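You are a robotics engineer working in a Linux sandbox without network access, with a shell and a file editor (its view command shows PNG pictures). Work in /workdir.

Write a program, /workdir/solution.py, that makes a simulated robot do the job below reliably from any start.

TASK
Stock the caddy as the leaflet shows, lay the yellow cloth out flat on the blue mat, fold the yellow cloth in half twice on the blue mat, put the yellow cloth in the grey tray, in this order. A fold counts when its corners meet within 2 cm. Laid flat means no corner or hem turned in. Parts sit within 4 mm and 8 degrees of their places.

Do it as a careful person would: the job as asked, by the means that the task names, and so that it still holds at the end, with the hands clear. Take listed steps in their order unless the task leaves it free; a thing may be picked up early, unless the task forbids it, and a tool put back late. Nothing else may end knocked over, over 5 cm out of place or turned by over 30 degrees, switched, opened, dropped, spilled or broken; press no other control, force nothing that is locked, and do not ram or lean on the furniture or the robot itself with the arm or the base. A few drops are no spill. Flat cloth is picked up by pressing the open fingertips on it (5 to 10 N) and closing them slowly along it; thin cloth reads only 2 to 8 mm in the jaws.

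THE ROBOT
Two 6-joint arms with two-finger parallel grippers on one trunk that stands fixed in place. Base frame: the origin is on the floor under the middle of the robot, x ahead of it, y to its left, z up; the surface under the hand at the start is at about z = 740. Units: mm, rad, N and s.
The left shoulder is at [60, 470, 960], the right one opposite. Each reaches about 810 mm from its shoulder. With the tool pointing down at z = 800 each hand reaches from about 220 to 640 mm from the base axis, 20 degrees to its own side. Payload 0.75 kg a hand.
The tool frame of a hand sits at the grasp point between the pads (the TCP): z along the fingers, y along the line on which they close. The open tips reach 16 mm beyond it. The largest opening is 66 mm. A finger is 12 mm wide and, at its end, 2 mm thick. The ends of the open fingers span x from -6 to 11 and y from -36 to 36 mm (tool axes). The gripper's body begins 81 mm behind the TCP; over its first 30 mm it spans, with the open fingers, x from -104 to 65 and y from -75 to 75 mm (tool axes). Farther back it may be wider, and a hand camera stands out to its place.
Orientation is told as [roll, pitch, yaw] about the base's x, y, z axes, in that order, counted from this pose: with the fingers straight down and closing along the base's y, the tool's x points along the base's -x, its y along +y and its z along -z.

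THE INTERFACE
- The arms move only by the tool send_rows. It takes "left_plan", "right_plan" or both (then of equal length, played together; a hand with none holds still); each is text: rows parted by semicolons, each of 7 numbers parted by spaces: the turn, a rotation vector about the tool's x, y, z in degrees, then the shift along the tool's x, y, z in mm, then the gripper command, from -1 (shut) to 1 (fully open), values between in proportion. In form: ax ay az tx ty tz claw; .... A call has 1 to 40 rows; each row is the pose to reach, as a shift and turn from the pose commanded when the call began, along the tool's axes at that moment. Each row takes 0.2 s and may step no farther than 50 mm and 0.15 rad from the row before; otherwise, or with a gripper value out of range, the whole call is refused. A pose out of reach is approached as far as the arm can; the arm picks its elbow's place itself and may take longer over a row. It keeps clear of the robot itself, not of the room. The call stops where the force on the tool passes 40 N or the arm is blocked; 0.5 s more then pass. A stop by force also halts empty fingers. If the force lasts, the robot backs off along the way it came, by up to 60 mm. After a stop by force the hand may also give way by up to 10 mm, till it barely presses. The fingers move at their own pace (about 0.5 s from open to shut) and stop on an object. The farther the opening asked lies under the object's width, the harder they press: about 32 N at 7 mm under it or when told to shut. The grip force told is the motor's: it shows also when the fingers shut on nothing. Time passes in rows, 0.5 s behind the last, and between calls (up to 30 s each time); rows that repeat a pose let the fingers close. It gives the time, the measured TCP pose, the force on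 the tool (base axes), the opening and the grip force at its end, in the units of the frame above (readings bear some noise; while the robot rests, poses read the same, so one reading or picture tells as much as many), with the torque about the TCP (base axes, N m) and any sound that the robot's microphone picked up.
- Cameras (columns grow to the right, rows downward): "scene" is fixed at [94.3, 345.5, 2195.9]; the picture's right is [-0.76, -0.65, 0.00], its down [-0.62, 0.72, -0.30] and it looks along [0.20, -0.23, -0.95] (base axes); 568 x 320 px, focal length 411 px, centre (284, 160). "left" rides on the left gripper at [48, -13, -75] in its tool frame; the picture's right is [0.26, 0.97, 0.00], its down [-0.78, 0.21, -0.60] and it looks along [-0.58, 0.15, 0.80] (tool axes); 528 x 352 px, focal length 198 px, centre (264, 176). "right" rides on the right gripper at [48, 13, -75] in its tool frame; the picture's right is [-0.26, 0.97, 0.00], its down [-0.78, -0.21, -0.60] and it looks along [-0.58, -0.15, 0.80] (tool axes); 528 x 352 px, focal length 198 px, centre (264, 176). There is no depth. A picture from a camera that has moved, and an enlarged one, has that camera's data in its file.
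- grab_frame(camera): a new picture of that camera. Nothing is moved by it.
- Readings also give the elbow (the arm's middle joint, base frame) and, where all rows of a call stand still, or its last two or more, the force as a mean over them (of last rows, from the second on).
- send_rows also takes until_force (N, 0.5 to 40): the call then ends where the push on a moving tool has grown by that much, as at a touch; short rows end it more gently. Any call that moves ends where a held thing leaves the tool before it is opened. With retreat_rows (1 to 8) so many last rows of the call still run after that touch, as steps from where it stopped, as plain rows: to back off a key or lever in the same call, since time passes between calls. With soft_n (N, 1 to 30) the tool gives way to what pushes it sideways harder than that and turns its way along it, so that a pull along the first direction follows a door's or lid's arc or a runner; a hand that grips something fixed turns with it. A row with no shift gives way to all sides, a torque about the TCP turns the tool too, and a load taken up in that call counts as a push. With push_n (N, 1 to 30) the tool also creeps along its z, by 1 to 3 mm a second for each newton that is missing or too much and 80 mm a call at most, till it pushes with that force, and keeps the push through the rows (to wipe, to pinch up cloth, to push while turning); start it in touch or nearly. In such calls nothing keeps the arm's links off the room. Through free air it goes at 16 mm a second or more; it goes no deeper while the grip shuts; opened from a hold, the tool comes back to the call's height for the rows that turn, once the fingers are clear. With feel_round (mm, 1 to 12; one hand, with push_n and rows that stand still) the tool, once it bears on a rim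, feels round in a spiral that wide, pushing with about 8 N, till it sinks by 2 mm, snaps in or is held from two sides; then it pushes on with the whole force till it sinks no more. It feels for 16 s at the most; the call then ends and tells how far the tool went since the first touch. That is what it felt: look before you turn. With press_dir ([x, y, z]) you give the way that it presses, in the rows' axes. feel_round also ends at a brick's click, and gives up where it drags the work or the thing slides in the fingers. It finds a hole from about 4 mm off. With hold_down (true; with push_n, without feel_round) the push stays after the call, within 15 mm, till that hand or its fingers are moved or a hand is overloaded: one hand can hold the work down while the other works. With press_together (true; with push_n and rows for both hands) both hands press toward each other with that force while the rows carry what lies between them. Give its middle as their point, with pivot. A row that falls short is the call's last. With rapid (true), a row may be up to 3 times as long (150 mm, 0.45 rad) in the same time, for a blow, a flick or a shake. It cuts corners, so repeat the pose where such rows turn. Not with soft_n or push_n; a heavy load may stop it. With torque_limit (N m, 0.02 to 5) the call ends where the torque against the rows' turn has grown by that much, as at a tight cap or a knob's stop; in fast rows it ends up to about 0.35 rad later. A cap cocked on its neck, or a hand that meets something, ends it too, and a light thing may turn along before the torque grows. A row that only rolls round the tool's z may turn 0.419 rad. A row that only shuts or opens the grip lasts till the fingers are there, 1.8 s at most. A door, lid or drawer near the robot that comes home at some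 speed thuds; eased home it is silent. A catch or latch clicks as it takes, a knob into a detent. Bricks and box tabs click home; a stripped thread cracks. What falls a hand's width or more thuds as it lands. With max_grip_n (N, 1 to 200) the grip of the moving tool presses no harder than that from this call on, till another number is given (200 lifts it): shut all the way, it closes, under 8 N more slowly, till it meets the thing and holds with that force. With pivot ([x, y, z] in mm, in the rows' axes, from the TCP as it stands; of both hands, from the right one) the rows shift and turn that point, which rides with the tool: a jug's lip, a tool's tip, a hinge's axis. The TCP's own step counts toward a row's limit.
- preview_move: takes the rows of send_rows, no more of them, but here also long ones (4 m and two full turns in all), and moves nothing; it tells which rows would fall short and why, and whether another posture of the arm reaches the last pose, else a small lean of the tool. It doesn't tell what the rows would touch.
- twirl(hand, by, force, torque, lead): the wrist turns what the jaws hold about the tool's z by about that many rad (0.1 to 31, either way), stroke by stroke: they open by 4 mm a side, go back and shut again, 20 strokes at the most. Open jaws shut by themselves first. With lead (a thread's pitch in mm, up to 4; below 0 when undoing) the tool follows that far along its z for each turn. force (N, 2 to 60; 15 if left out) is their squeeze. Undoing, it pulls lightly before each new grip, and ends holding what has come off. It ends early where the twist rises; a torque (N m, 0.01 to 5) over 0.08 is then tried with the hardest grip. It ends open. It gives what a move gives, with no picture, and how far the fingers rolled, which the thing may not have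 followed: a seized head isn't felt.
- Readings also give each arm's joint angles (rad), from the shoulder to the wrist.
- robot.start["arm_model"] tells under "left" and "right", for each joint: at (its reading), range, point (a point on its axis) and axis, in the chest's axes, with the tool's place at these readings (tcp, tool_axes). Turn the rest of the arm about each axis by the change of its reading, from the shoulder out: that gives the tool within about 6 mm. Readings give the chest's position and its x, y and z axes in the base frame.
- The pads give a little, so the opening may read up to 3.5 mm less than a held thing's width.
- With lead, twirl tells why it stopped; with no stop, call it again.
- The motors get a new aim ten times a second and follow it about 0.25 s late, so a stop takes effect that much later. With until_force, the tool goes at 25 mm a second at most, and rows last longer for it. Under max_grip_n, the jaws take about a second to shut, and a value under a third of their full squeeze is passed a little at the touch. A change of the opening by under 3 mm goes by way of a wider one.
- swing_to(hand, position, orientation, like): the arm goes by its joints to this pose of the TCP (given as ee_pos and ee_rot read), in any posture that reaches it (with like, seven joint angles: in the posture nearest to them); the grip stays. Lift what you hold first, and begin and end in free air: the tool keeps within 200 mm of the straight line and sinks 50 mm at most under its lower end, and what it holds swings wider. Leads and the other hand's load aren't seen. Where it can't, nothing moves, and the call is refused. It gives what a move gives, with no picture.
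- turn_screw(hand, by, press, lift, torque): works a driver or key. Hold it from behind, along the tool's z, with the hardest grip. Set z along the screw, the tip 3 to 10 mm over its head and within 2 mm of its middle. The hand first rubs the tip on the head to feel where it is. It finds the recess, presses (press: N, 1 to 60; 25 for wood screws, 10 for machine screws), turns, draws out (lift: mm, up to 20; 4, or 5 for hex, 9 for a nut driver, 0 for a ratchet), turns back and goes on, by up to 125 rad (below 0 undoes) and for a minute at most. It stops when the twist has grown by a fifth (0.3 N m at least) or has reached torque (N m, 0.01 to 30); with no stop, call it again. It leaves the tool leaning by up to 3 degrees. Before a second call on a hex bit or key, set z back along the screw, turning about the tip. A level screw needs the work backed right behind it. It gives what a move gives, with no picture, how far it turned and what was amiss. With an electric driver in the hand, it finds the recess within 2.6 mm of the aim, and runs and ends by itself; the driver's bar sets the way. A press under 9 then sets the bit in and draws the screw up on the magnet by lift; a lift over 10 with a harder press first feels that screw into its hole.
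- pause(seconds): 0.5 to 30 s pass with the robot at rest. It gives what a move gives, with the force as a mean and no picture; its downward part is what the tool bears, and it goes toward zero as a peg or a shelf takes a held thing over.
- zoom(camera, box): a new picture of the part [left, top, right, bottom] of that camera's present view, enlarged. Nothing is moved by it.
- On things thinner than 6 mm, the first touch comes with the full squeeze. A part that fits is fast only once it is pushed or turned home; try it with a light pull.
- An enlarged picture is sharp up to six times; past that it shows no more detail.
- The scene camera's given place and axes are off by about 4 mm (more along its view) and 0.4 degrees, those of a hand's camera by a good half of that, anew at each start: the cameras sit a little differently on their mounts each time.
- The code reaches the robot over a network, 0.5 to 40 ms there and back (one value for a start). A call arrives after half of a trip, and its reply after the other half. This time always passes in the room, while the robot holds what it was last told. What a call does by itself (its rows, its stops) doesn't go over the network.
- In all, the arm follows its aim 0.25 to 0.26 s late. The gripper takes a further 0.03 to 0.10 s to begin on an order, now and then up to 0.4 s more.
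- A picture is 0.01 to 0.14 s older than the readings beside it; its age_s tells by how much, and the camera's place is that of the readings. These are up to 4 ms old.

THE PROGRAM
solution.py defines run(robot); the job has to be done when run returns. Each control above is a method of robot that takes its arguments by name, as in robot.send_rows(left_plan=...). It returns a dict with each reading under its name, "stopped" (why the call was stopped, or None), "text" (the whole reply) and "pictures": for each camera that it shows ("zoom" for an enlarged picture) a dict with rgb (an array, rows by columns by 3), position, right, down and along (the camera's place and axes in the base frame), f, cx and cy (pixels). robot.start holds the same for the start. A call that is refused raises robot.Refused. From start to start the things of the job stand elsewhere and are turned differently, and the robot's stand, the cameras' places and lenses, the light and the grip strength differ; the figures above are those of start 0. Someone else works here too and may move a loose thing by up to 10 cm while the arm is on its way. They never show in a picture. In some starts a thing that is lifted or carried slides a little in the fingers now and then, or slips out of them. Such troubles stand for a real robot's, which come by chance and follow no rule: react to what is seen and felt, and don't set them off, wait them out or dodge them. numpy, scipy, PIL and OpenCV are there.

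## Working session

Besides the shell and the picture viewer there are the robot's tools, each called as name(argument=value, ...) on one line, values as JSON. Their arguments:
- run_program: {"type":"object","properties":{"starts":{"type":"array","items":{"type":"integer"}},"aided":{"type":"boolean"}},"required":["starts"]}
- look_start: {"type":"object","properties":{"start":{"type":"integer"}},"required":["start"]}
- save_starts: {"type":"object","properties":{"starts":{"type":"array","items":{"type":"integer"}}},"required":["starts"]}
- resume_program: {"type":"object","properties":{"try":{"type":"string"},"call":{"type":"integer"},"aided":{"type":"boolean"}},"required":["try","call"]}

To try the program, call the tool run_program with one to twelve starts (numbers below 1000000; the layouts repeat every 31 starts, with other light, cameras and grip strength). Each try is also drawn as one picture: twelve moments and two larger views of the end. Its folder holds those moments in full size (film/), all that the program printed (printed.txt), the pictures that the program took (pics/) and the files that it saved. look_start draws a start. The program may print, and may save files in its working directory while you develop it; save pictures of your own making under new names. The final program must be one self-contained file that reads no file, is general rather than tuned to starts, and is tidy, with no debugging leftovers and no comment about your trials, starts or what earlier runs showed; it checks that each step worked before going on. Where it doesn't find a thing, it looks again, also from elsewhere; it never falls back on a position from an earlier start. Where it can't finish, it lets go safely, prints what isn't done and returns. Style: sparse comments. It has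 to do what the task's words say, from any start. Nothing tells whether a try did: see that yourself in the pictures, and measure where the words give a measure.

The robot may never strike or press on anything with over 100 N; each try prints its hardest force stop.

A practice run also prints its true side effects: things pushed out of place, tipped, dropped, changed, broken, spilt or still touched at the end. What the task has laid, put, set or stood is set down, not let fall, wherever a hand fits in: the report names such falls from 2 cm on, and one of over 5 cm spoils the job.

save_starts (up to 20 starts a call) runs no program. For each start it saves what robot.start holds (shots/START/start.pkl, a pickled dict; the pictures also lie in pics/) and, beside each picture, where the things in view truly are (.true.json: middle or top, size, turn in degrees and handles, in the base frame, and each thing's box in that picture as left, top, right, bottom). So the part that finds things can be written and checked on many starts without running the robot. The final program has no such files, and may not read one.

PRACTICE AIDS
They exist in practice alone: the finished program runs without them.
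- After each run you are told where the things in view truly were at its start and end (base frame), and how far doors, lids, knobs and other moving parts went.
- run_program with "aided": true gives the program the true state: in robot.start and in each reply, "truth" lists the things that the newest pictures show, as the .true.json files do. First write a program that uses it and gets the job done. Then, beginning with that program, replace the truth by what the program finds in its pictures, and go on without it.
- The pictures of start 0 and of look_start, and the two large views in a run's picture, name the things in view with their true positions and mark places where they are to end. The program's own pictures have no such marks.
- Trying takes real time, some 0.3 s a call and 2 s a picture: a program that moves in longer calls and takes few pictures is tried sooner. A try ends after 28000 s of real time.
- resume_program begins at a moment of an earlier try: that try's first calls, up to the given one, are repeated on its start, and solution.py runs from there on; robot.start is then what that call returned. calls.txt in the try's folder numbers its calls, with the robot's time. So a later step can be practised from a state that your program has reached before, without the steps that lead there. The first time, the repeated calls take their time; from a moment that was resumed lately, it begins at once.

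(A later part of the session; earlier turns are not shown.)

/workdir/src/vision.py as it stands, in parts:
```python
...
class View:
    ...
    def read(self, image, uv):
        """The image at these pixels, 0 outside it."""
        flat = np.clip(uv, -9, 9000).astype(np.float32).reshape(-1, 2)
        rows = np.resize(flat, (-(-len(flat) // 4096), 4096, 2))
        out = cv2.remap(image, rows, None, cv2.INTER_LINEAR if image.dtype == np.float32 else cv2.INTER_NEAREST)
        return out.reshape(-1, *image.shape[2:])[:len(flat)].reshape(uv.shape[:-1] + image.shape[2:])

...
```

```bash
cd /workdir && sed -n 278,345p src/cloth.py; cat src/exp26.py; cat src/logger.py; cat f1.py
```

```text
            body.jaws(plan, 0, 3, sink=1.)
        for arm in plan:
            arm.goal = shifted(arm.goal, (arm.tool[2, 3] - arm.goal[2, 3]) * UP)
        note('nipped', [arm.gap for arm in plan], [(tips(arm.tool) - tips(plan[arm][1])).round().tolist() for arm in plan], [a.force.round().tolist() for a in plan])

    def pinch(self, plan, tolerance):
        """Take the cloth at the planned grips and lift it a little. True if every hand caught it."""
        self.travel_all({arm: way[0] for arm, way in above(plan, 55).items()}, opening=OPEN)
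        if not all(self.unmoved(arm, grip, tolerance) for arm, (grip, _) in plan.items()):
            return False
        self.nip(plan)
        down = {arm: [shifted(arm.goal, 4 * UP)] for arm in plan}
        if self.holding(plan):
            self.body.follow({arm: [shifted(arm.goal, 20 * UP)] for arm in plan}, speed=80)
            if self.holding(plan):
                return True
        note('MISSED', [arm.gap for arm in plan])
        self.body.follow(down, speed=80)
        self.release(plan)
        return False

    @staticmethod
    def holding(arms):
        return all(arm.grips and arm.gap < 20 for arm in arms)

    def release(self, arms):
        self.body.jaws(arms, 56, 2, sink=-4.)
        self.body.follow({arm: [arm.within_reach(shifted(arm.goal, 45 * UP))] for arm in arms}, speed=90)

    def stroke(self, shape, corner, outward, deep):
        """Pin the cloth with one fingertip, that deep within a corner, while the other brushes out over it."""
        reach = min(deep + 8, OPEN)
        plan = self.plan_pinch([Grip(shape, corner + (reach / 2 - deep) * outward, [perp(outward)], reach, .3, .06 * reach * outward)])
        for arm, (_, T) in (plan or {}).items():
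            slide = T[:3, 1] * np.sign(T[:2, 1] @ outward) * (reach / 2 - 2)
            self.travel_all({arm: shifted(T, 35 * UP - slide)}, opening=4)
            self.body.correct(arm)
            self.body.move(arm, shifted(T, 2 * UP - slide), speed=60)
            self.body.press({arm: [(shifted(arm.goal, 1.2 * t * slide), 7, 4 + t * (reach - 4))
                                   for t in np.clip(np.arange(-3, 10) / 8, 0, 1)]})
            note('stroked', tips(arm.tool) - tips(arm.goal), arm.force, arm.gap)
            self.body.move(arm, arm.within_reach(shifted(T, 40 * UP)), speed=90)

    def trace(self, spots, way, rows):
        """Lead the fingertips through rows of (ahead of their spots, apart, height, downward force, opening)."""
        middle = np.mean(list(spots.values()), 0)
        paths = {arm: [at(p + row[0] * way + row[1] * unit(p - middle), MAT_TOP + row[2]) for row in rows]
                 for arm, p in spots.items()}
        ways = self.steer(paths, {arm: [attitude(arm.goal)] * len(rows) for arm in spots}, way)
        if not self.body.press({arm: [(T, *row[3:]) for T, row in zip(ways[arm], rows)] for arm in spots}):
            note('STOPPED trace', self.body.reply['stopped'])
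            self.body.follow({arm: [arm.within_reach(shifted(arm.goal, 30 * UP))] for arm in spots}, speed=90)

    def settle(self, arms, way, ahead, hooked, thickness=2.):
        """Let go of a hem that is to lie that far ahead along `way`, and press flat what the jaws have raised.

        A hem that is hooked back over the cloth is brushed forward first."""
        spots, run = {arm: tips(arm.goal)[:2] for arm in arms}, 28 * hooked
        if hooked:
            self.body.jaws(arms, 10)
            self.trace(spots, way, [(t * (ahead + 6), 0, 25 - 5 * t, 0, min(26, 10 + 40 * t)) for t in np.arange(1, 7) / 6]
                       + [(ahead + 8, 0, z, 0, 26) for z in (20, 35, 52)])
        elif PAR['mode'] == 'B' and thickness < 3.55:
            self.trace(spots, way, [(0, 0, 17, 0, 0), (-1, 0, 10, 0, 0), (-2, 0, thickness + 2, 0, 0), (-2, 0, thickness, 4, 0), (-2, 0, thickness, 8, 0), (-2, 0, thickness, 8, 0)]
                       + [(o / 2 - 3, 0, thickness, 8, o) for o in (4, 8, 12, 16, 20, 24, 24)] + [(9, 0, z, 0, 24) for z in (20, 45)])
        else:
            if PAR['mode'] == 'E':
                self.trace(spots, way, [(-1, 0, 18, 0, 0), (-2, 0, 11, 0, 0)])
BASE=dict(rounds=10,lag1=0,lag2=4,mode='A',wing=21,modes='BBBEEA')
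def closeups(f,s,ks,tag):
    a=f.body.right
    for k in ks:
        p=s.quad[k];out=unit(turned(DIAGONALS[k],s.angle));q=p-22*out;b=a.bearing(q)
        f.travel(a,a.tips_at(at(q,MAT_TOP+95),b+np.clip(wrap(heading(-out)-b),-2.2,2.2)),opening=OPEN);v=f.world.zoom('right',at(q,MAT_TOP)+ring(8)*68)
        keep(close=tag,spot=q,cam=v.pose(),out=out,C=corners(f.world),points=s.points,gain=f.world.gains['right'])
def worst(w,n):
    C=corners(w);return np.sort(norm((C-np.roll(C,1,0))[:,:2]))[n]
def cycle(f,w,s):
    s=f.flatten(s);rep(w,s,'flat');vary();note('DO',PAR['mode']+str(PAR['wing']))
    for fn,tag,a,ks,n in ((f.first_fold,'fold1',250,[2,3],1),(f.second_fold,'fold2',185,[3],3)):
        for extra in (0,5,9):
            fn(s,extra);s=f.see();rep(w,s,tag)
            if s.area<a*a: break
        closeups(f,s,ks,tag);f.held=list(s.quad[:2] if n==1 else s.quad[:3])
        if worst(w,n)>(15 if n==1 else 24): return s
    c=f.into_tray(s,np.array([-1,0]));s=f.see(w.tray.xy+[0,100]);rep(w,s,'tray');note('in',w.tray.beyond(s.points).max(),s.middle-w.tray.xy)
    closeups(f,s,[(unit(s.quad-s.middle)@(perp(c)-c)).argmax()],'tray')
    return s
@logged
def run(robot):
    PAR.update(BASE);np.random.seed(int(abs(robot.start['left_ee_pos'][0]*977+robot.start['right_ee_pos'][1]*131)));ch=np.random.choice
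    b=Body(robot);w=World(b);k=Stocker(b,w)
    k.survey()
    for p in w.parts:
        note('==',p.name,b.reply['time_s']);k.stock(p)
    k.park(b.left);k.calibrate(b.right);k.seek(w.tray);dump(w)
    f=Folder(b,w);s=f.see(w.mat.xy+[100,-200],380)
    while b.reply['time_s']<1150:
        note('===== flatten',b.reply['time_s'])
        s=cycle(f,w,s)
import pickle as _pk, time as _tm, traceback as _tb
LOG = []
NOTES = []
def note(*a):
    NOTES.append('[%d] ' % len(LOG) + ' '.join(np.array2string(x, precision=2, suppress_small=True, max_line_width=200).replace('\n', '') if isinstance(x, np.ndarray) else '%.2f' % x if isinstance(x, float) else str(x) for x in a))
def keep(**k):
    if LOG: LOG[-1].setdefault('extra', {}).update(k)
class Logged:
    def __init__(s, r):
        s._r = r; s.start = r.start; s.Refused = r.Refused
    def __getattr__(s, n):
        def f(**k):
            t = _tm.time()
            try:
                a = getattr(s._r, n)(**k)
            except s.Refused as e:
                LOG.append(dict(call=n, args=k, reply={'refused': str(e)}, real=0)); raise
            LOG.append(dict(call=n, args=k, reply={x: y for x, y in a.items() if x != 'pictures'}, real=_tm.time() - t))
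            return a
        return f
def logged(main):
    def run(robot):
        t = _tm.time()
        _pk.dump({k: v for k, v in robot.start.items() if k != 'pictures'}, open('start.pkl', 'wb'))
        try:
            main(Logged(robot))
        except Exception:
            note(_tb.format_exc()); print(_tb.format_exc().split('\n')[-2])
        note('real', _tm.time() - t, 'cpu', _tm.process_time())
        _pk.dump(LOG, open('log.pkl', 'wb')); open('notes.txt', 'w').write('\n'.join(NOTES) + '\n')
    return run
def snap(view, world, tag):
    im = np.clip(view.rgb, 0, 255).astype(np.uint8)
    im[view.classes == 0] = im[view.classes == 0] // 2 + np.uint8([70, 0, 70])
    for (x, y), g in zip(*world.debug): cv2.circle(im, (int(x * 16), int(y * 16)), 20, (0, 255, 0) if g else (255, 0, 0), -1, cv2.LINE_AA, 4)
    SNAPS.append((len(LOG), tag, im))
    if len(SNAPS) > 300: SNAPS.pop(0)
SNAPS = []
SHOWN = []
def show(k, s, outline=False):
    im = np.clip(s.rgb, 0, 255).astype(np.uint8).copy()
    c = [t for t in LOG[-1]['reply'].get('truth', []) if t['name'] == 'yellow cloth']
    if c:
        C = np.array(c[0]['own_corners']); m = [t for t in k.body.robot.start['truth'] if t['name'] == 'blue mat'] or [t for t in LOG[-1]['reply']['truth'] if t['name'] == 'blue mat']
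        C[:, :2] += k.world.mat.xy - m[0]['top'][:2]; s.true = C
        if not outline: note('cloth', C.astype(int), c[0]['lies_open'], c[0]['top_z'], 'area', s.area ** .5, norm(C - np.roll(C, 1, 0)).astype(int))
        for j, p in enumerate(C): cv2.circle(im, tuple(int(v) for v in p[:2] - s.origin), 5, [(255, 0, 0), (0, 255, 0), (255, 0, 255), (0, 255, 255)][j], 1)
    if outline and s.found: cv2.polylines(im, [np.int32(s.points - s.origin)], True, (255, 255, 255))
    im = np.ascontiguousarray(im.transpose(1, 0, 2)[::-1, ::-1, ::-1])
    cv2.putText(im, str(len(LOG)), (40, 60), 0, .7, (255, 255, 255), 2)
    cv2.imwrite('top_%03d.png' % len(LOG), im)
def dump(w, name='world.pkl'):
    _pk.dump((w.x, w.P, [(t.base, t.stocked) for t in w.things], w.gains), open(name, 'wb'))
def resumed(robot, run):
    import json
    d = '/workdir/runs/' + run; now = robot.start
    robot.start = _pk.load(open(d + '/start.pkl', 'rb'))
    robot.start['pictures'] = {c: dict(json.load(open(f'{d}/pics/000_{c}.json')), rgb=cv2.imread(f'{d}/pics/000_{c}.png')) for c in ('scene', 'left', 'right')}
    b = Body(robot); w = World(b)
    w.x[:], w.P, B, w.gains = _pk.load(open(d + '/world.pkl', 'rb'))
    for t, x in zip(w.things, B): t.base, t.stocked = x if isinstance(x, tuple) else (x, False)
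    b.take(robot.pause(seconds=.5))
    for a in b.arms.values(): b.swing(a, a.tool)
    return b, w, 'left_ee_pos' in now
def closeup(w, a, r=55):
    w.zoom(a.side, tips(a.tool) + ring(8) * r)
    c = [t for t in LOG[-1]['reply'].get('truth', []) if t['name'] == 'yellow cloth']
    if c:
        m = [t for t in w.body.robot.start['truth'] if t['name'] == 'blue mat']
        C = np.array(c[0]['own_corners']) + at(w.mat.xy - m[0]['top'][:2], 0) - tips(a.tool)
        note('corner-tip', a.side, C[norm(C).argmin()].round())
def variant(first):
    import glob, os
    return sum(int(os.path.basename(d)[:3]) >= first for d in glob.glob('/workdir/runs/*') if os.path.exists(d + '/notes.txt'))
def corners(w):
    c = [t for t in LOG[-1]['reply'].get('truth', []) if t['name'] == 'yellow cloth']
    m = [t for t in w.body.robot.start['truth'] if t['name'] == 'blue mat']
    return np.array(c[0]['own_corners']) + at(w.mat.xy - m[0]['top'][:2], 0) if c else np.zeros((4, 3))
def state(w,arms,tag): note(tag,'tips',[tips(a.tool).round().astype(int).tolist() for a in arms],'C',corners(w).round().astype(int).tolist())
PAR = {}
def vary(edge=False): PAR.update(mode='A' if edge else str(np.random.choice(list(PAR['modes']))), wing=int(np.random.choice([13, 21])))
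def rep(w, s, tag):
    C = corners(w); D = C - np.roll(C, 1, 0)
    note('=====', tag, '3d', norm(D).round(), 'xy', norm(D[:, :2]).round(), 'diag', norm(C[:2] - C[2:]).round(), 'sides', s.sides.round(), 'ang', s.angles(14)[s.ends].round(), 'area', s.area ** .5)
def tell_flaw(f, s): note('flaw', s.rucks(), s.sides.round(), np.array([s.recess(k) for k in range(4)]).round(), 'over', f.world.mat.beyond(s.quad).max(), (s.middle - f.centre).round())
import sys,glob,re,numpy as np
def S(l): return np.array(eval(l.split('tips')[1].split('C')[0])),np.array(eval(l.split(' C ')[1]))
O=[]
for r in sorted(glob.glob('runs/%s*'%sys.argv[1])):
    R=open(r+'/notes.txt').read().split('\n');N=[re.sub(r'^\[\d+\] ','',l) for l in R]
    for e in [i for i,l in enumerate(N) if l.startswith('===== fold1')]:
        b=max(i for i in range(e) if N[i].startswith('====='));D={}
        for l in N[b:e]:
            if ' tips ' in l: D.setdefault(l.split()[0],[]).append(S(l))
        if 'end' not in D: continue
        t,C=D['end'][0];u,U=D['up'][0];h=[np.linalg.norm(U-p,axis=1).argmin() for p in u];low=sorted(set(range(4))-set(h),key=lambda k:np.linalg.norm(C[k]-t[0]))
        f=lambda v:','.join('%d'%x for x in v);m=[l for l in N[:e] if l.startswith('DO')][-1][3:];F=D.get('dabbed',D['let'])[-1][1];G=D['let'][0][1]
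        O.append(' '.join([m,r.split('start')[1]+R[e].split()[0]]+['| up %s tip %s go %s => %s'%(f((U[h[j]]-u[j])[[0,2]]),f((t[j]-C[low[j]])[:2]),f(G[h[j]]-G[low[j]]),f(F[h[j]]-F[low[j]])) for j in (0,1)]))
print('\n'.join(sorted(O)))
```

```bash
cd /workdir && python f1.py 091; cat tp.py; cat dev.py; cat dg.py
```

```text
A13 135[611] | up 0,23 tip 34,24 go 21,-13,7 => 21,-14,6 | up 2,8 tip -11,22 go -7,7,6 => -2,-1,5
A21 130[391] | up 1,18 tip 23,21 go 18,16,36 => 13,23,18 | up 1,-2 tip -28,7 go -10,-8,-17 => -14,-19,-12
A21 135[720] | up 1,10 tip -24,9 go -45,-6,2 => -50,-1,0 | up 2,1 tip -42,-37 go -24,-54,-12 => -45,-58,-10
B13 125[345] | up -4,-23 tip 26,34 go 22,3,-9 => 23,-3,-6 | up -4,-20 tip 9,-1 go 23,-23,1 => 19,-36,1
B13 125[530] | up -5,-7 tip 14,37 go 23,15,3 => 23,15,4 | up -6,-12 tip 14,14 go 35,-9,2 => 33,-17,3
B13 126[338] | up -7,-13 tip 15,31 go -3,2,-13 => -4,5,-8 | up -12,-10 tip -8,31 go 7,20,-2 => 7,18,-1
B13 126[458] | up -15,-2 tip 10,38 go 3,12,9 => 3,12,9 | up -22,-5 tip -12,47 go 8,10,8 => 6,9,10
B13 134[310] | up 2,-2 tip -42,-19 go -58,-38,0 => -56,-49,0 | up -7,-12 tip -24,40 go -2,13,5 => -5,5,7
B13 134[405] | up -10,-12 tip 5,19 go -10,1,5 => -9,-6,7 | up -7,-13 tip -13,36 go 9,13,-9 => 6,7,-4
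B21 124[333] | up -9,-14 tip 33,40 go 27,22,-6 => 30,20,-4 | up -4,6 tip -15,28 go 4,27,3 => 2,21,4
B21 129[503] | up -7,-16 tip 26,34 go 5,3,1 => 5,-3,0 | up -4,-3 tip 5,-7 go 25,-14,0 => 18,-35,0
B21 132[550] | up -2,-3 tip 11,12 go -9,5,10 => -11,0,6 | up 2,-8 tip -19,18 go -12,38,1 => -11,34,1
B21 132[782] | up -8,-18 tip 29,46 go 27,23,-6 => 24,21,-4 | up -4,-14 tip -7,18 go 17,10,3 => 19,0,3
B21 134[654] | up -14,2 tip 39,21 go 15,17,13 => 19,21,8 | up 0,-5 tip -19,33 go 2,22,13 => 3,16,7
B21 135[426] | up -25,-1 tip 37,29 go 16,6,-1 => 18,3,1 | up 5,-10 tip -24,35 go 11,41,-1 => 10,29,-2
E13 124[566] | up -2,18 tip 25,16 go 13,-7,15 => 10,-11,9 | up 4,22 tip -20,24 go 9,10,15 => 11,9,10
E13 129[738] | up -2,9 tip 21,24 go 5,4,16 => 3,7,6 | up 0,-6 tip -10,-7 go 17,-25,4 => 24,-28,-1
E13 130[451] | up 1,13 tip 27,21 go -1,12,15 => 1,11,15 | up 0,7 tip -30,6 go -20,-12,-6 => -25,-8,-10
E21 129[300] | up 1,-5 tip -22,3 go -54,5,0 => -57,-7,0 | up 2,-1 tip -49,-6 go -38,-32,1 => -41,-36,-1
E21 130[672] | up 0,22 tip 31,21 go 11,4,15 => 9,3,12 | up 1,-2 tip -26,21 go -4,4,3 => -6,-5,5
E21 131[386] | up -1,-5 tip 30,24 go 11,9,2 => 11,5,2 | up 0,3 tip -17,29 go 4,0,9 => 3,0,10
E21 132[427] | up 1,-4 tip 17,25 go 3,21,6 => 6,24,4 | up -1,0 tip 1,4 go 24,-2,15 => 19,9,0
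# tp.py size cols regex runs... : top views at notes matching regex
from dev import *
import sys,re
S=int(sys.argv[1]);ims=[];H=int(os.environ.get('H',200))
for d in sorted(sum([glob.glob('runs/'+a+'*') for a in sys.argv[4:]],[])):
    T=sorted(int(f[-7:-4]) for f in glob.glob(d+'/top_*.png')+glob.glob(d+'/*/top_*.png'));prev=''
    for l in open(d+'/notes.txt'):
        if '] DO' in l: prev=l.split()[-1]
        if l[0]=='[' and re.search(sys.argv[3],prev+' '+l.split('] ',1)[-1]):
            c=max(t for t in T if t<=int(l[1:l.index(']')]));p=cv2.imread(glob.glob(d+'/**/top_%03d.png'%c,recursive=True)[0])[...,::-1]
            y=(p[...,0].astype(int)-p[...,2]>70)&(p[...,1]>110);v,u=[int(np.median(a)) for a in np.nonzero(y)];p=cv2.getRectSubPix(p.copy(),(2*H,2*H),(u,v))
            p=cv2.resize(p,(S,S),interpolation=cv2.INTER_AREA);cv2.putText(p,d.split('start')[1]+':%d'%c,(3,14),0,.45,(255,255,255),1);ims.append(p)
save('v/a.png',tile(ims,int(sys.argv[2])))
import json,cv2,numpy as np,pickle,glob,os
def load(f):
    f=f[:-4] if f.endswith('.png') else f
    p=json.load(open(f+'.json'))
    for k in ('position','right','down','along'): p[k]=np.array(p[k],float)
    p['rgb']=cv2.imread(f+'.png')[:,:,::-1].copy()
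    return p
def proj(p,X):
    d=np.array(X,float)-p['position']
    z=d@p['along']
    return np.stack([d@p['right']/z*p['f']+p['cx'],d@p['down']/z*p['f']+p['cy']],-1)
def rect(p,c,z,half,res,yaw=0):
    a=np.arange(-half,half,res)
    U,V=np.meshgrid(a,-a)
    cs,sn=np.cos(yaw),np.sin(yaw)
    X=np.stack([c[0]+cs*U-sn*V,c[1]+sn*U+cs*V,np.full_like(U,z)],-1)
    uv=proj(p,X).astype(np.float32)-.5
    return cv2.remap(p['rgb'],uv[...,0],uv[...,1],cv2.INTER_CUBIC)
def save(f,rgb): cv2.imwrite(f,np.ascontiguousarray(rgb[:,:,::-1]) if rgb.ndim==3 else rgb)
def tile(ims,cols):
    ims=[i if i.ndim==3 else np.dstack([i]*3) for i in ims]
    h=max(i.shape[0] for i in ims);w=max(i.shape[1] for i in ims)
    M=np.zeros((-(-len(ims)//cols)*h,cols*w,3),np.uint8)
    for k,i in enumerate(ims): M[k//cols*h:k//cols*h+i.shape[0],k%cols*w:k%cols*w+i.shape[1]]=i
    return M
def truth(i):
    T={}
    for c in ['scene','left','right']:
        for t in json.load(open(f'/workdir/shots/{i}/pics/000_{c}.true.json'))['things']: T[t['name']]=t
    return T
def runlog(run):
    L=pickle.load(open(run+'/log.pkl','rb'))
    fs=sorted([f for f in glob.glob(run+'/pics/*.png') if not os.path.basename(f).startswith('000_')],key=lambda f:int(os.path.basename(f).split('_')[0]))
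    ps=[l for l in L if l['call'] in('zoom','grab_frame') and 'refused' not in l['reply']]
    for l,f in zip(ps[::-1],fs[::-1]): l['file']=f

    return L
# dg.py NNN [f|1|2]: digest
import sys,glob,re,numpy as np
def ops(r):
    o=''
    for l in open(r+'/notes.txt'):
        l=re.sub(r'^\[\d+\] ','',l)
        if l.startswith('flaw'):
            v=[float(x) for x in re.findall(r'-?[\d.]+',l)]
            if v[0]<70: o+=' r%d[%s]'%(v[0],' '.join('%d'%x for x in v[5:9]))
        elif l.startswith('DO'): o+=' '+l.split()[1]
        elif l.startswith(('MISSED','PUT','STOPPED')): o+=' '+'_'.join(l.split()[:2-(l[0]!='P')])
        elif l.startswith('====='):
            t=l.split()[1]
            if t=='flatten': o+=' >';continue
            v=[float(x) for x in re.findall(r'-?[\d.]+',l.split('3d')[1])]
            o+=' |%s'%t+('' if t=='flat' else ' %d/%d'%((max(v[:4]),max(v[4:8])) if t not in('fold1','str1') else (sorted(v[:4])[1],sorted(v[4:8])[1])))
    return o
for r in sorted(glob.glob('runs/%s*'%sys.argv[1])):
    if 'f' in sys.argv[2]: print(r.split('start')[1],ops(r))
    N=[re.sub(r'^\[\d+\] ','',l) for l in open(r+'/notes.txt')]
    for fold in '12':
        if fold not in sys.argv[2]: continue
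        for e in [i for i,l in enumerate(N) if l.startswith('===== fold'+fold)]:
            b=max(i for i in range(e) if N[i].startswith('====='));S=[(l.split(' tips')[0],np.array(eval(l.split('tips')[1].split('C')[0])),np.array(eval(l.split(' C ')[1]))) for l in N[b:e] if ' tips ' in l]
            E=[k for k,s in enumerate(S) if s[0]=='end']
            if not E: continue
            t,C=S[E[0]][1:];U=S[0]
            if fold=='1':
                held=[np.linalg.norm(U[2]-p,axis=1).argmin() for p in U[1]];low=sorted(set(range(4))-set(held),key=lambda k:C[k,0])
                print(r.split('start')[1],'F1 tip',[(t[j]-C[low[j]])[:2].tolist() for j in (0,1)],*[' '.join('%d,%d,%d'%(*(s[2][held[j]]-s[2][low[j]])[:2],s[2][held[j],2]-742) for j in (0,1))+' >' for s in S[E[0]+1:]],'Bz',S[-1][2][low,2]-742)
            else:
                o=np.argsort(U[2][:,0]);near,far=sorted(o[:2]),sorted(o[2:])
                f1=max(i for i in range(b) if N[i].startswith('up tips') and not N[i+1].startswith('gaps'));l=N[f1];T=[np.linalg.norm(np.array(eval(l.split(' C ')[1]))-p,axis=1).argmin() for p in eval(l.split('tips')[1].split('C')[0])]
                near.sort(key=lambda k:k not in T);far.sort(key=lambda k:k in T);K=[far[1]]+near
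                print(r.split('start')[1],'F2 tip',(t[1]-C[far[0]])[:2],'drag',(C-U[2])[far[0],:2],*[' '.join('%d,%d,%d'%(*(s[2][k]-s[2][far[0]])[:2],s[2][k,2]-742) for k in K[s is not S[-1]:])+' >' for s in S[E[0]+1:]])
```

```bash
cd /workdir && python dg.py 091 f; H=180 python tp.py 260 6 '===== fold1' 091
```

```text
124  > tip chord hemn r15[14 12 2 10] hemE PUT_DOWN r0[2 6 4 9] stroke r0[2 7 4 3] |flat B21 MISSED |fold1 275/275 PUT_DOWN |fold1 36/36 > hemn chord hemn r18[1 7 7 1] MISSED r26[1 7 7 2] hemB PUT_DOWN r44[5 7 5 4] hemFA PUT_DOWN r40[7 5 0 2] hemB PUT_DOWN r3[7 2 14 5] stroke r2[7 2 15 6] hemFA PUT_DOWN r0[5 11 3 15] stroke r1[6 7 3 5] |flat E13 PUT_DOWN |fold1 17/15 PUT_DOWN |fold2 33/32 > tip chord hemn r44[2 25 6 3] hemA PUT_DOWN r36[21 10 5 7] hemFA PUT_DOWN r25[3 19 8 4] hemB PUT_DOWN r40[0 21 5 2] hemFA PUT_DOWN r59[9 7 9 1] hemn r28[2 2 8 1] hemB PUT_DOWN r22[17 3 1 1] hemFA PUT_DOWN
125  > tip chord hemn r0[18 6 3 1] stroke r0[12 6 3 0] hemB PUT_DOWN r5[3 13 7 5] stroke r5[4 7 9 5] |flat B13 PUT_DOWN |fold1 41/41 > hemn r41[1 13 9 19] hemE PUT_DOWN r31[3 7 5 10] hemFA PUT_DOWN r25[3 3 7 3] hemB PUT_DOWN r3[5 10 15 4] hemFA PUT_DOWN r22[5 3 1 10] hemB PUT_DOWN r0[2 12 4 18] stroke r-1[2 9 3 0] |flat B13 PUT_DOWN |fold1 37/37 > hemn chord hemn hemn chord hemn tip MISSED tip chord
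126  > tip chord hemn r25[11 14 27 8] hemA PUT_DOWN r0[6 6 3 5] |flat B13 PUT_DOWN |fold1 19/19 > hemn r2[2 0 10 5] hemE PUT_DOWN r0[3 3 9 9] stroke r-1[3 4 11 8] hemFA PUT_DOWN r3[1 4 6 8] stroke r3[1 4 7 4] |flat B13 PUT_DOWN |fold1 15/12 PUT_DOWN |fold2 18/15 |tray 24/21 >
127 
128  > tip chord hemn r31[15 6 12 14] hemB PUT_DOWN r5[15 4 5 9] stroke r5[4 4 5 9] hemFA PUT_DOWN r24[2 14 7 3] hemB PUT_DOWN tip chord hemn r13[3 14 2 1] stroke r4[3 13 2 1] hemE PUT_DOWN
129  > tip chord hemn r16[1 7 5 5] MISSED r7[3 7 3 5] |flat E21 PUT_DOWN |fold1 57/57 > hemn r13[9 11 8 10] hemE PUT_DOWN r9[14 5 10 14] stroke r4[13 6 6 14] hemFA PUT_DOWN r3[9 7 17 1] stroke r3[7 5 18 1] hemB PUT_DOWN r1[8 4 19 6] stroke r0[5 5 19 6] hemFA PUT_DOWN r0[5 22 4 21] stroke r-1[5 7 3 7] |flat B21 PUT_DOWN |fold1 39/39 > hemn hemn r12[1 8 13 20] hemA PUT_DOWN r10[2 6 13 19] stroke r12[2 6 4 5] hemFA PUT_DOWN r17[17 1 19 0] hemE PUT_DOWN r0[6 2 21 8] stroke r0[5 2 22 6] hemFA PUT_DOWN r7[3 6 20 4] stroke r7[3 6 16 3] hemB PUT_DOWN r10[6 6 5 10] stroke r11[7 6 5 9] |flat E13 PUT_DOWN |fold1 37/37
130  > tip chord hemn r55[10 2 2 122] hemA PUT_DOWN r19[6 8 16 0] hemFA PUT_DOWN r20[6 4 2 11] MISSED r29[6 9 5 12] hemE PUT_DOWN r3[6 3 4 8] stroke r4[6 2 5 6] |flat A21 PUT_DOWN |fold1 32/26 > hemn r1[4 4 6 20] stroke r1[4 5 6 7] |flat E13 PUT_DOWN |fold1 28/26 > hemn hemn chord STOPPED PUT_DOWN tip MISSED chord r65[9 10 1 78] hemn r65[29 12 3 87] hemB PUT_DOWN r19[5 6 6 3] hemFA PUT_DOWN r3[9 3 2 6] stroke r3[5 3 2 6] |flat E21 PUT_DOWN |fold1 15/9 PUT_DOWN |fold2 20/18 |tray 22/21
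131  > tip chord MISSED hemn r18[3 1 1 3] hemE PUT_DOWN r13[8 6 5 10] hemFA PUT_DOWN r12[2 5 5 6] hemB PUT_DOWN r4[5 6 5 5] |flat E21 PUT_DOWN |fold1 12/12 PUT_BACK PUT_DOWN |fold2 277/277 PUT_DOWN |fold2 10/9 |tray 17/17 >
132  > tip chord hemn r34[8 5 1 7] hemE PUT_DOWN r-1[3 11 5 18] stroke r0[4 9 5 5] hemFA PUT_DOWN r5[1 4 16 1] stroke r6[0 6 14 1] hemA PUT_DOWN r2[3 6 17 2] stroke r3[4 6 18 2] hemFA PUT_DOWN r0[9 10 2 22] stroke r-1[7 10 3 10] |flat E21 PUT_DOWN |fold1 25/25 > hemn r30[1 23 8 13] hemA PUT_DOWN r6[5 11 2 13] hemFA PUT_DOWN r0[14 2 12 9] stroke r1[6 2 9 2] |flat B21 PUT_DOWN |fold1 36/36 > hemn MISSED chord tip chord hemn r17[14 4 4 1] hemB PUT_DOWN r17[8 4 17 3] hemFA PUT_DOWN r33[8 8 2 15] hemE PUT_DOWN r-1[5 14 6 12] stroke r-2[4 6 7 8] |flat B21 PUT_DOWN |fold1 32/32
133  > tip STOPPED chord hemn MISSED MISSED MISSED MISSED MISSED MISSED MISSED
134  > tip chord MISSED hemn r5[0 0 10 4] stroke r2[0 1 3 4] |flat B13 PUT_DOWN |fold1 74/74 > hemn r10[2 5 6 4] hemE PUT_DOWN r0[9 1 4 7] stroke r0[8 1 4 7] |flat B13 PUT_DOWN |fold1 13/11 PUT_DOWN |fold2 28/28 > tip chord chord hemn hemn r4[4 9 7 14] stroke r3[3 5 5 13] hemB PUT_DOWN r1[11 3 7 6] stroke r1[12 3 7 7] hemFA PUT_DOWN r0[7 11 11 16] stroke r2[7 9 7 6] |flat B21 PUT_DOWN |fold1 29/28
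135  > tip hemn r49[1 11 7 1] hemE PUT_DOWN r17[8 3 8 8] STOPPED MISSED r10[11 4 8 12] stroke r13[7 4 3 0] hemFA PUT_DOWN r14[4 3 0 4] hemB PUT_DOWN r6[9 3 6 9] stroke r6[7 3 6 1] |flat B21 PUT_DOWN |fold1 31/31 > hemn chord hemn r39[2 6 25 1] hemB PUT_DOWN r10[2 6 21 1] stroke r5[2 5 13 4] hemFA PUT_DOWN r26[6 3 15 11] hemA PUT_DOWN r5[4 9 2 15] stroke r4[4 6 2 7] |flat A13 PUT_DOWN |fold1 26/25 > hemn chord r48[1 13 2 14] hemA PUT_DOWN r4[14 2 4 6] stroke r4[6 2 4 5] |flat A21 PUT_DOWN |fold1 74/73
```

View /workdir/v/a.png

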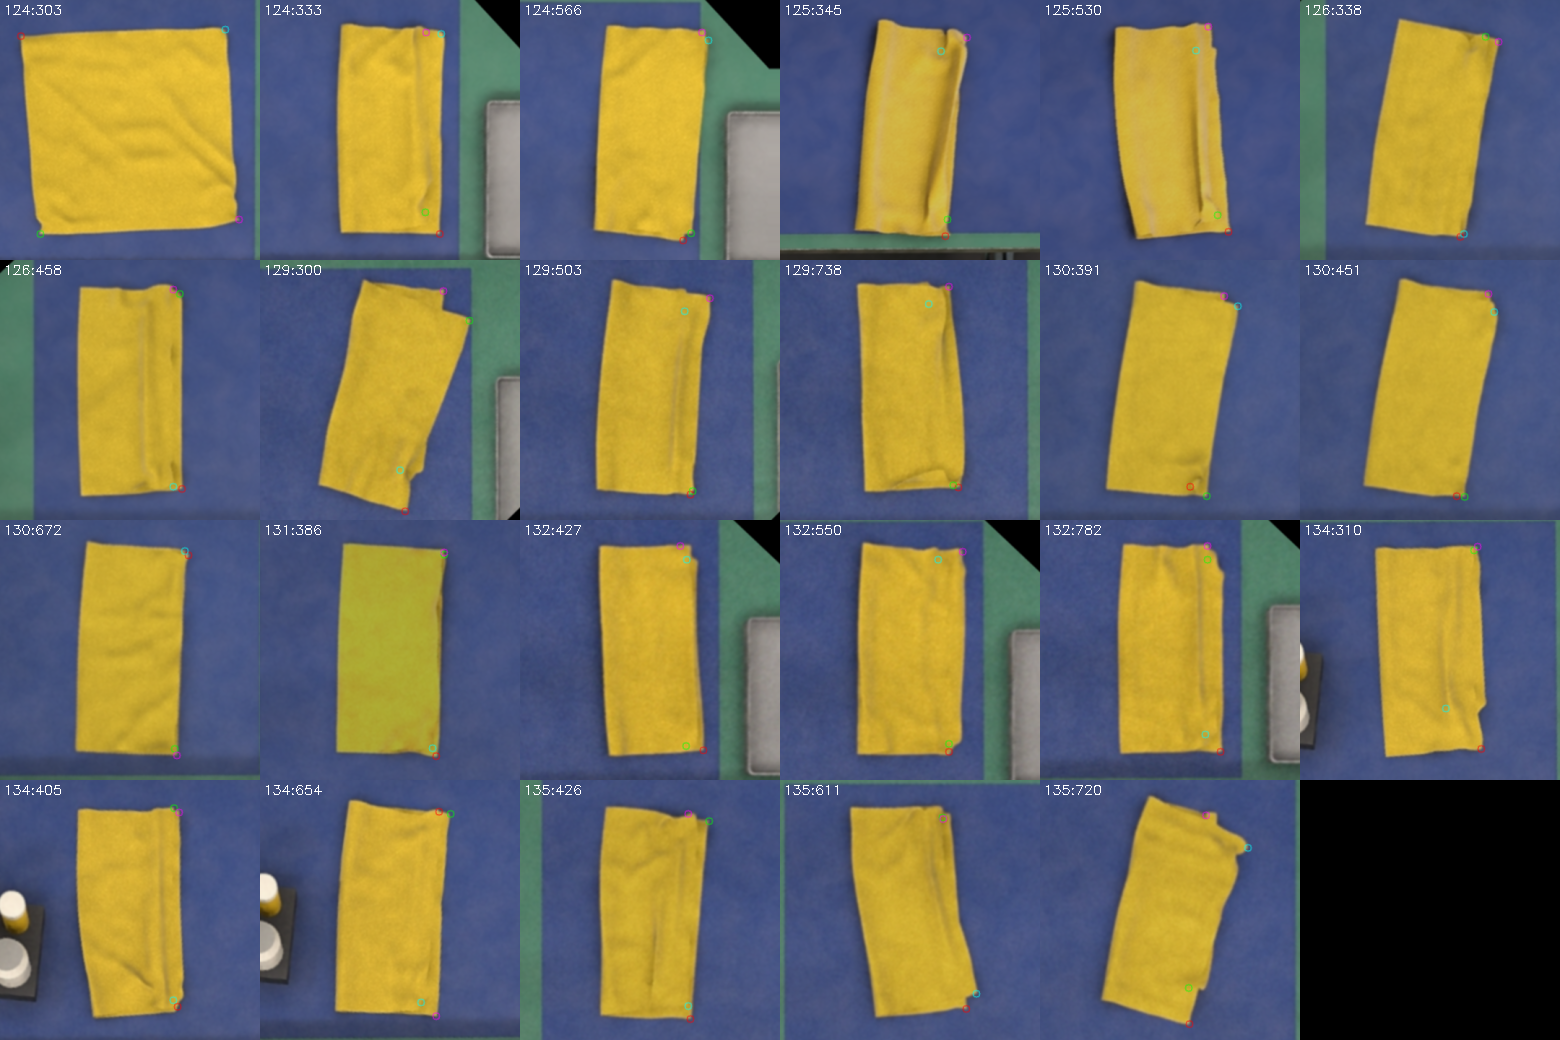

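```bash
cd /workdir && cat > tk.py <<'E'
import sys,glob,re,numpy as np
nm=np.linalg.norm
def S(l): return np.array(eval(l.split('tips')[1].split('C')[0])),np.array(eval(l.split(' C ')[1]))
def CL(l): return np.array([int(x) for x in re.findall(r'-?\d+',l.split(']]')[0])]).reshape(4,3)
for r in sorted(glob.glob('runs/089*')+glob.glob('runs/091*')):
    R=open(r+'/notes.txt').read().split('\n');N=[re.sub(r'^\[\d+\] ','',l) for l in R]
    for e in [i for i,l in enumerate(N) if l.startswith('===== fold1')]:
        b=max(i for i in range(e) if N[i].startswith('====='));D={}
        for l in N[b:e]:
            if ' tips ' in l: D.setdefault(l.split()[0],[]).append(S(l))
        if 'end' not in D: continue
        t,C=D['end'][0];u,U=D['up'][0];h=[nm(U-p,axis=1).argmin() for p in u];low=sorted(set(range(4))-set(h),key=lambda k:nm(C[k]-t[0]))
        tm,M=D['mid'][0]
        cs=[l for l in N[b:e] if l.startswith('corners')]
        seen=[np.array(eval(l.split('corners')[1].split('guess')[0])) if 'NONE' not in l else M[low,:2]*0 for l in cs]
        print(r.split('start')[1]+R[e].split()[0],low,'z0',U[low,2]-742,'zmid',M[low,2]-742,'len',int(nm(U[low[0]]-U[low[1]])),int(nm(M[low[0]]-M[low[1]])),'mid-tip',(M[low]-tm)[:,:2].tolist(),'err',(seen[0]-M[low,:2]).astype(int).tolist(),'moved',(C[low]-M[low])[:,:2].tolist())
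E
python tk.py
```

```text
76[350] [0, 1] z0 [13  8] zmid [1 5] len 277 278 mid-tip [[-31, -149], [7, -157]] err [[-2, -4], [1, -1]] moved [[-1, -1], [0, 1]]
78[326] [1, 0] z0 [21  1] zmid [1 9] len 278 267 mid-tip [[8, -112], [37, -123]] err [[-16, -19], [-7, -23]] moved [[0, 1], [3, -23]]
79[316] [1, 2] z0 [6 4] zmid [8 4] len 283 280 mid-tip [[13, -153], [60, -129]] err [[0, -2], [-2, -4]] moved [[-1, 2], [3, -5]]
81[364] [1, 0] z0 [ 1 12] zmid [2 1] len 283 280 mid-tip [[-36, -133], [7, -148]] err [[2, 0], [1, -1]] moved [[-1, -4], [1, 1]]
95[377] [0, 1] z0 [11 10] zmid [1 1] len 277 273 mid-tip [[-25, -128], [13, -117]] err [[-4, -2], [-2, -13]] moved [[-2, -2], [-3, -4]]
96[317] [3, 2] z0 [1 3] zmid [10  7] len 282 278 mid-tip [[-15, -141], [33, -135]] err [[-2, -1], [2, -3]] moved [[1, -1], [2, -3]]
97[313] [2, 3] z0 [ 2 21] zmid [12  1] len 270 273 mid-tip [[-33, -126], [5, -132]] err [[3, -7], [1, 1]] moved [[0, 0], [0, 1]]
98[362] [3, 2] z0 [19  4] zmid [1 2] len 274 280 mid-tip [[2, -152], [49, -130]] err [[0, 0], [-7, -9]] moved [[4, 5], [7, -16]]
99[363] [0, 1] z0 [14  9] zmid [1 1] len 277 280 mid-tip [[-9, -155], [36, -130]] err [[1, -13], [3, -2]] moved [[0, 0], [1, 0]]
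124[333] [0, 3] z0 [1 1] zmid [7 1] len 282 266 mid-tip [[-22, -144], [23, -116]] err [[0, 0], [14, -14]] moved [[0, -1], [0, 0]]
124[566] [0, 3] z0 [1 5] zmid [6 5] len 279 277 mid-tip [[-6, -159], [35, -153]] err [[-1, -3], [-1, -16]] moved [[-1, 6], [1, -20]]
125[345] [0, 3] z0 [ 1 19] zmid [12  1] len 276 253 mid-tip [[-51, -104], [-36, -108]] err [[-4, -2], [22, -34]] moved [[-3, -7], [-2, 2]]
125[530] [0, 3] z0 [ 1 18] zmid [5 1] len 275 257 mid-tip [[11, -161], [5, -105]] err [[2, -1], [30, -25]] moved [[0, 2], [3, -4]]
126[338] [3, 2] z0 [1 1] zmid [14  6] len 276 275 mid-tip [[-19, -114], [4, -140]] err [[-7, -1], [-9, -26]] moved [[5, 2], [0, -21]]
126[458] [0, 1] z0 [5 9] zmid [2 1] len 276 272 mid-tip [[2, -135], [22, -115]] err [[-3, 2], [2, -2]] moved [[0, 0], [1, -1]]
129[300] [3, 2] z0 [1 5] zmid [2 1] len 274 250 mid-tip [[29, -126], [49, -135]] err [[-41, -11], [-40, -65]] moved [[6, 5], [8, -31]]
129[503] [0, 3] z0 [ 1 19] zmid [13  1] len 276 252 mid-tip [[-17, -129], [3, -91]] err [[1, -7], [27, -29]] moved [[-1, 0], [1, 0]]
129[738] [0, 3] z0 [ 3 21] zmid [9 1] len 277 265 mid-tip [[0, -128], [32, -72]] err [[2, -5], [18, -24]] moved [[0, 1], [-2, -4]]
130[391] [1, 2] z0 [24  1] zmid [ 1 20] len 277 274 mid-tip [[-19, -116], [22, -134]] err [[-6, -4], [-10, -39]] moved [[1, -5], [3, -17]]
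130[451] [1, 2] z0 [13  1] zmid [ 1 14] len 281 276 mid-tip [[-26, -134], [27, -135]] err [[-5, 4], [-10, -35]] moved [[1, 1], [4, -12]]
130[672] [2, 3] z0 [13 18] zmid [1 5] len 279 282 mid-tip [[-34, -152], [23, -147]] err [[0, -3], [-1, -9]] moved [[-1, -2], [-1, 0]]
131[386] [0, 1] z0 [8 1] zmid [1 5] len 277 277 mid-tip [[-17, -140], [31, -127]] err [[6, -2], [2, 2]] moved [[0, -1], [1, -6]]
132[427] [0, 3] z0 [11 18] zmid [4 1] len 270 261 mid-tip [[-7, -146], [6, -119]] err [[-2, 1], [19, -16]] moved [[-1, 0], [0, 0]]
132[550] [1, 2] z0 [17 13] zmid [1 1] len 280 268 mid-tip [[13, -116], [38, -95]] err [[-7, -23], [0, -16]] moved [[2, 2], [0, -1]]
132[782] [0, 1] z0 [ 1 20] zmid [6 1] len 274 266 mid-tip [[-24, -138], [6, -103]] err [[2, -1], [17, -15]] moved [[-5, -12], [0, 0]]
134[310] [3, 2] z0 [6 3] zmid [1 1] len 279 227 mid-tip [[65, -84], [43, -106]] err [[-52, -58], [2, -3]] moved [[5, 2], [6, -13]]
134[405] [3, 2] z0 [15  1] zmid [ 1 11] len 275 264 mid-tip [[10, -89], [25, -83]] err [[-13, -17], [3, -3]] moved [[1, 2], [2, -5]]
134[654] [2, 1] z0 [16 16] zmid [2 1] len 281 282 mid-tip [[-48, -94], [10, -114]] err [[2, -13], [-2, -3]] moved [[0, -1], [0, 0]]
135[426] [0, 1] z0 [ 1 11] zmid [7 3] len 281 279 mid-tip [[-19, -90], [37, -89]] err [[0, -2], [0, -3]] moved [[1, 7], [4, -6]]
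135[611] [0, 1] z0 [ 2 16] zmid [9 1] len 274 261 mid-tip [[10, -134], [44, -84]] err [[-3, 1], [18, -9]] moved [[0, 5], [5, -10]]
135[720] [1, 2] z0 [12  1] zmid [ 1 12] len 270 244 mid-tip [[22, -120], [30, -110]] err [[-28, -9], [-37, -97]] moved [[10, 2], [9, -34]]
```

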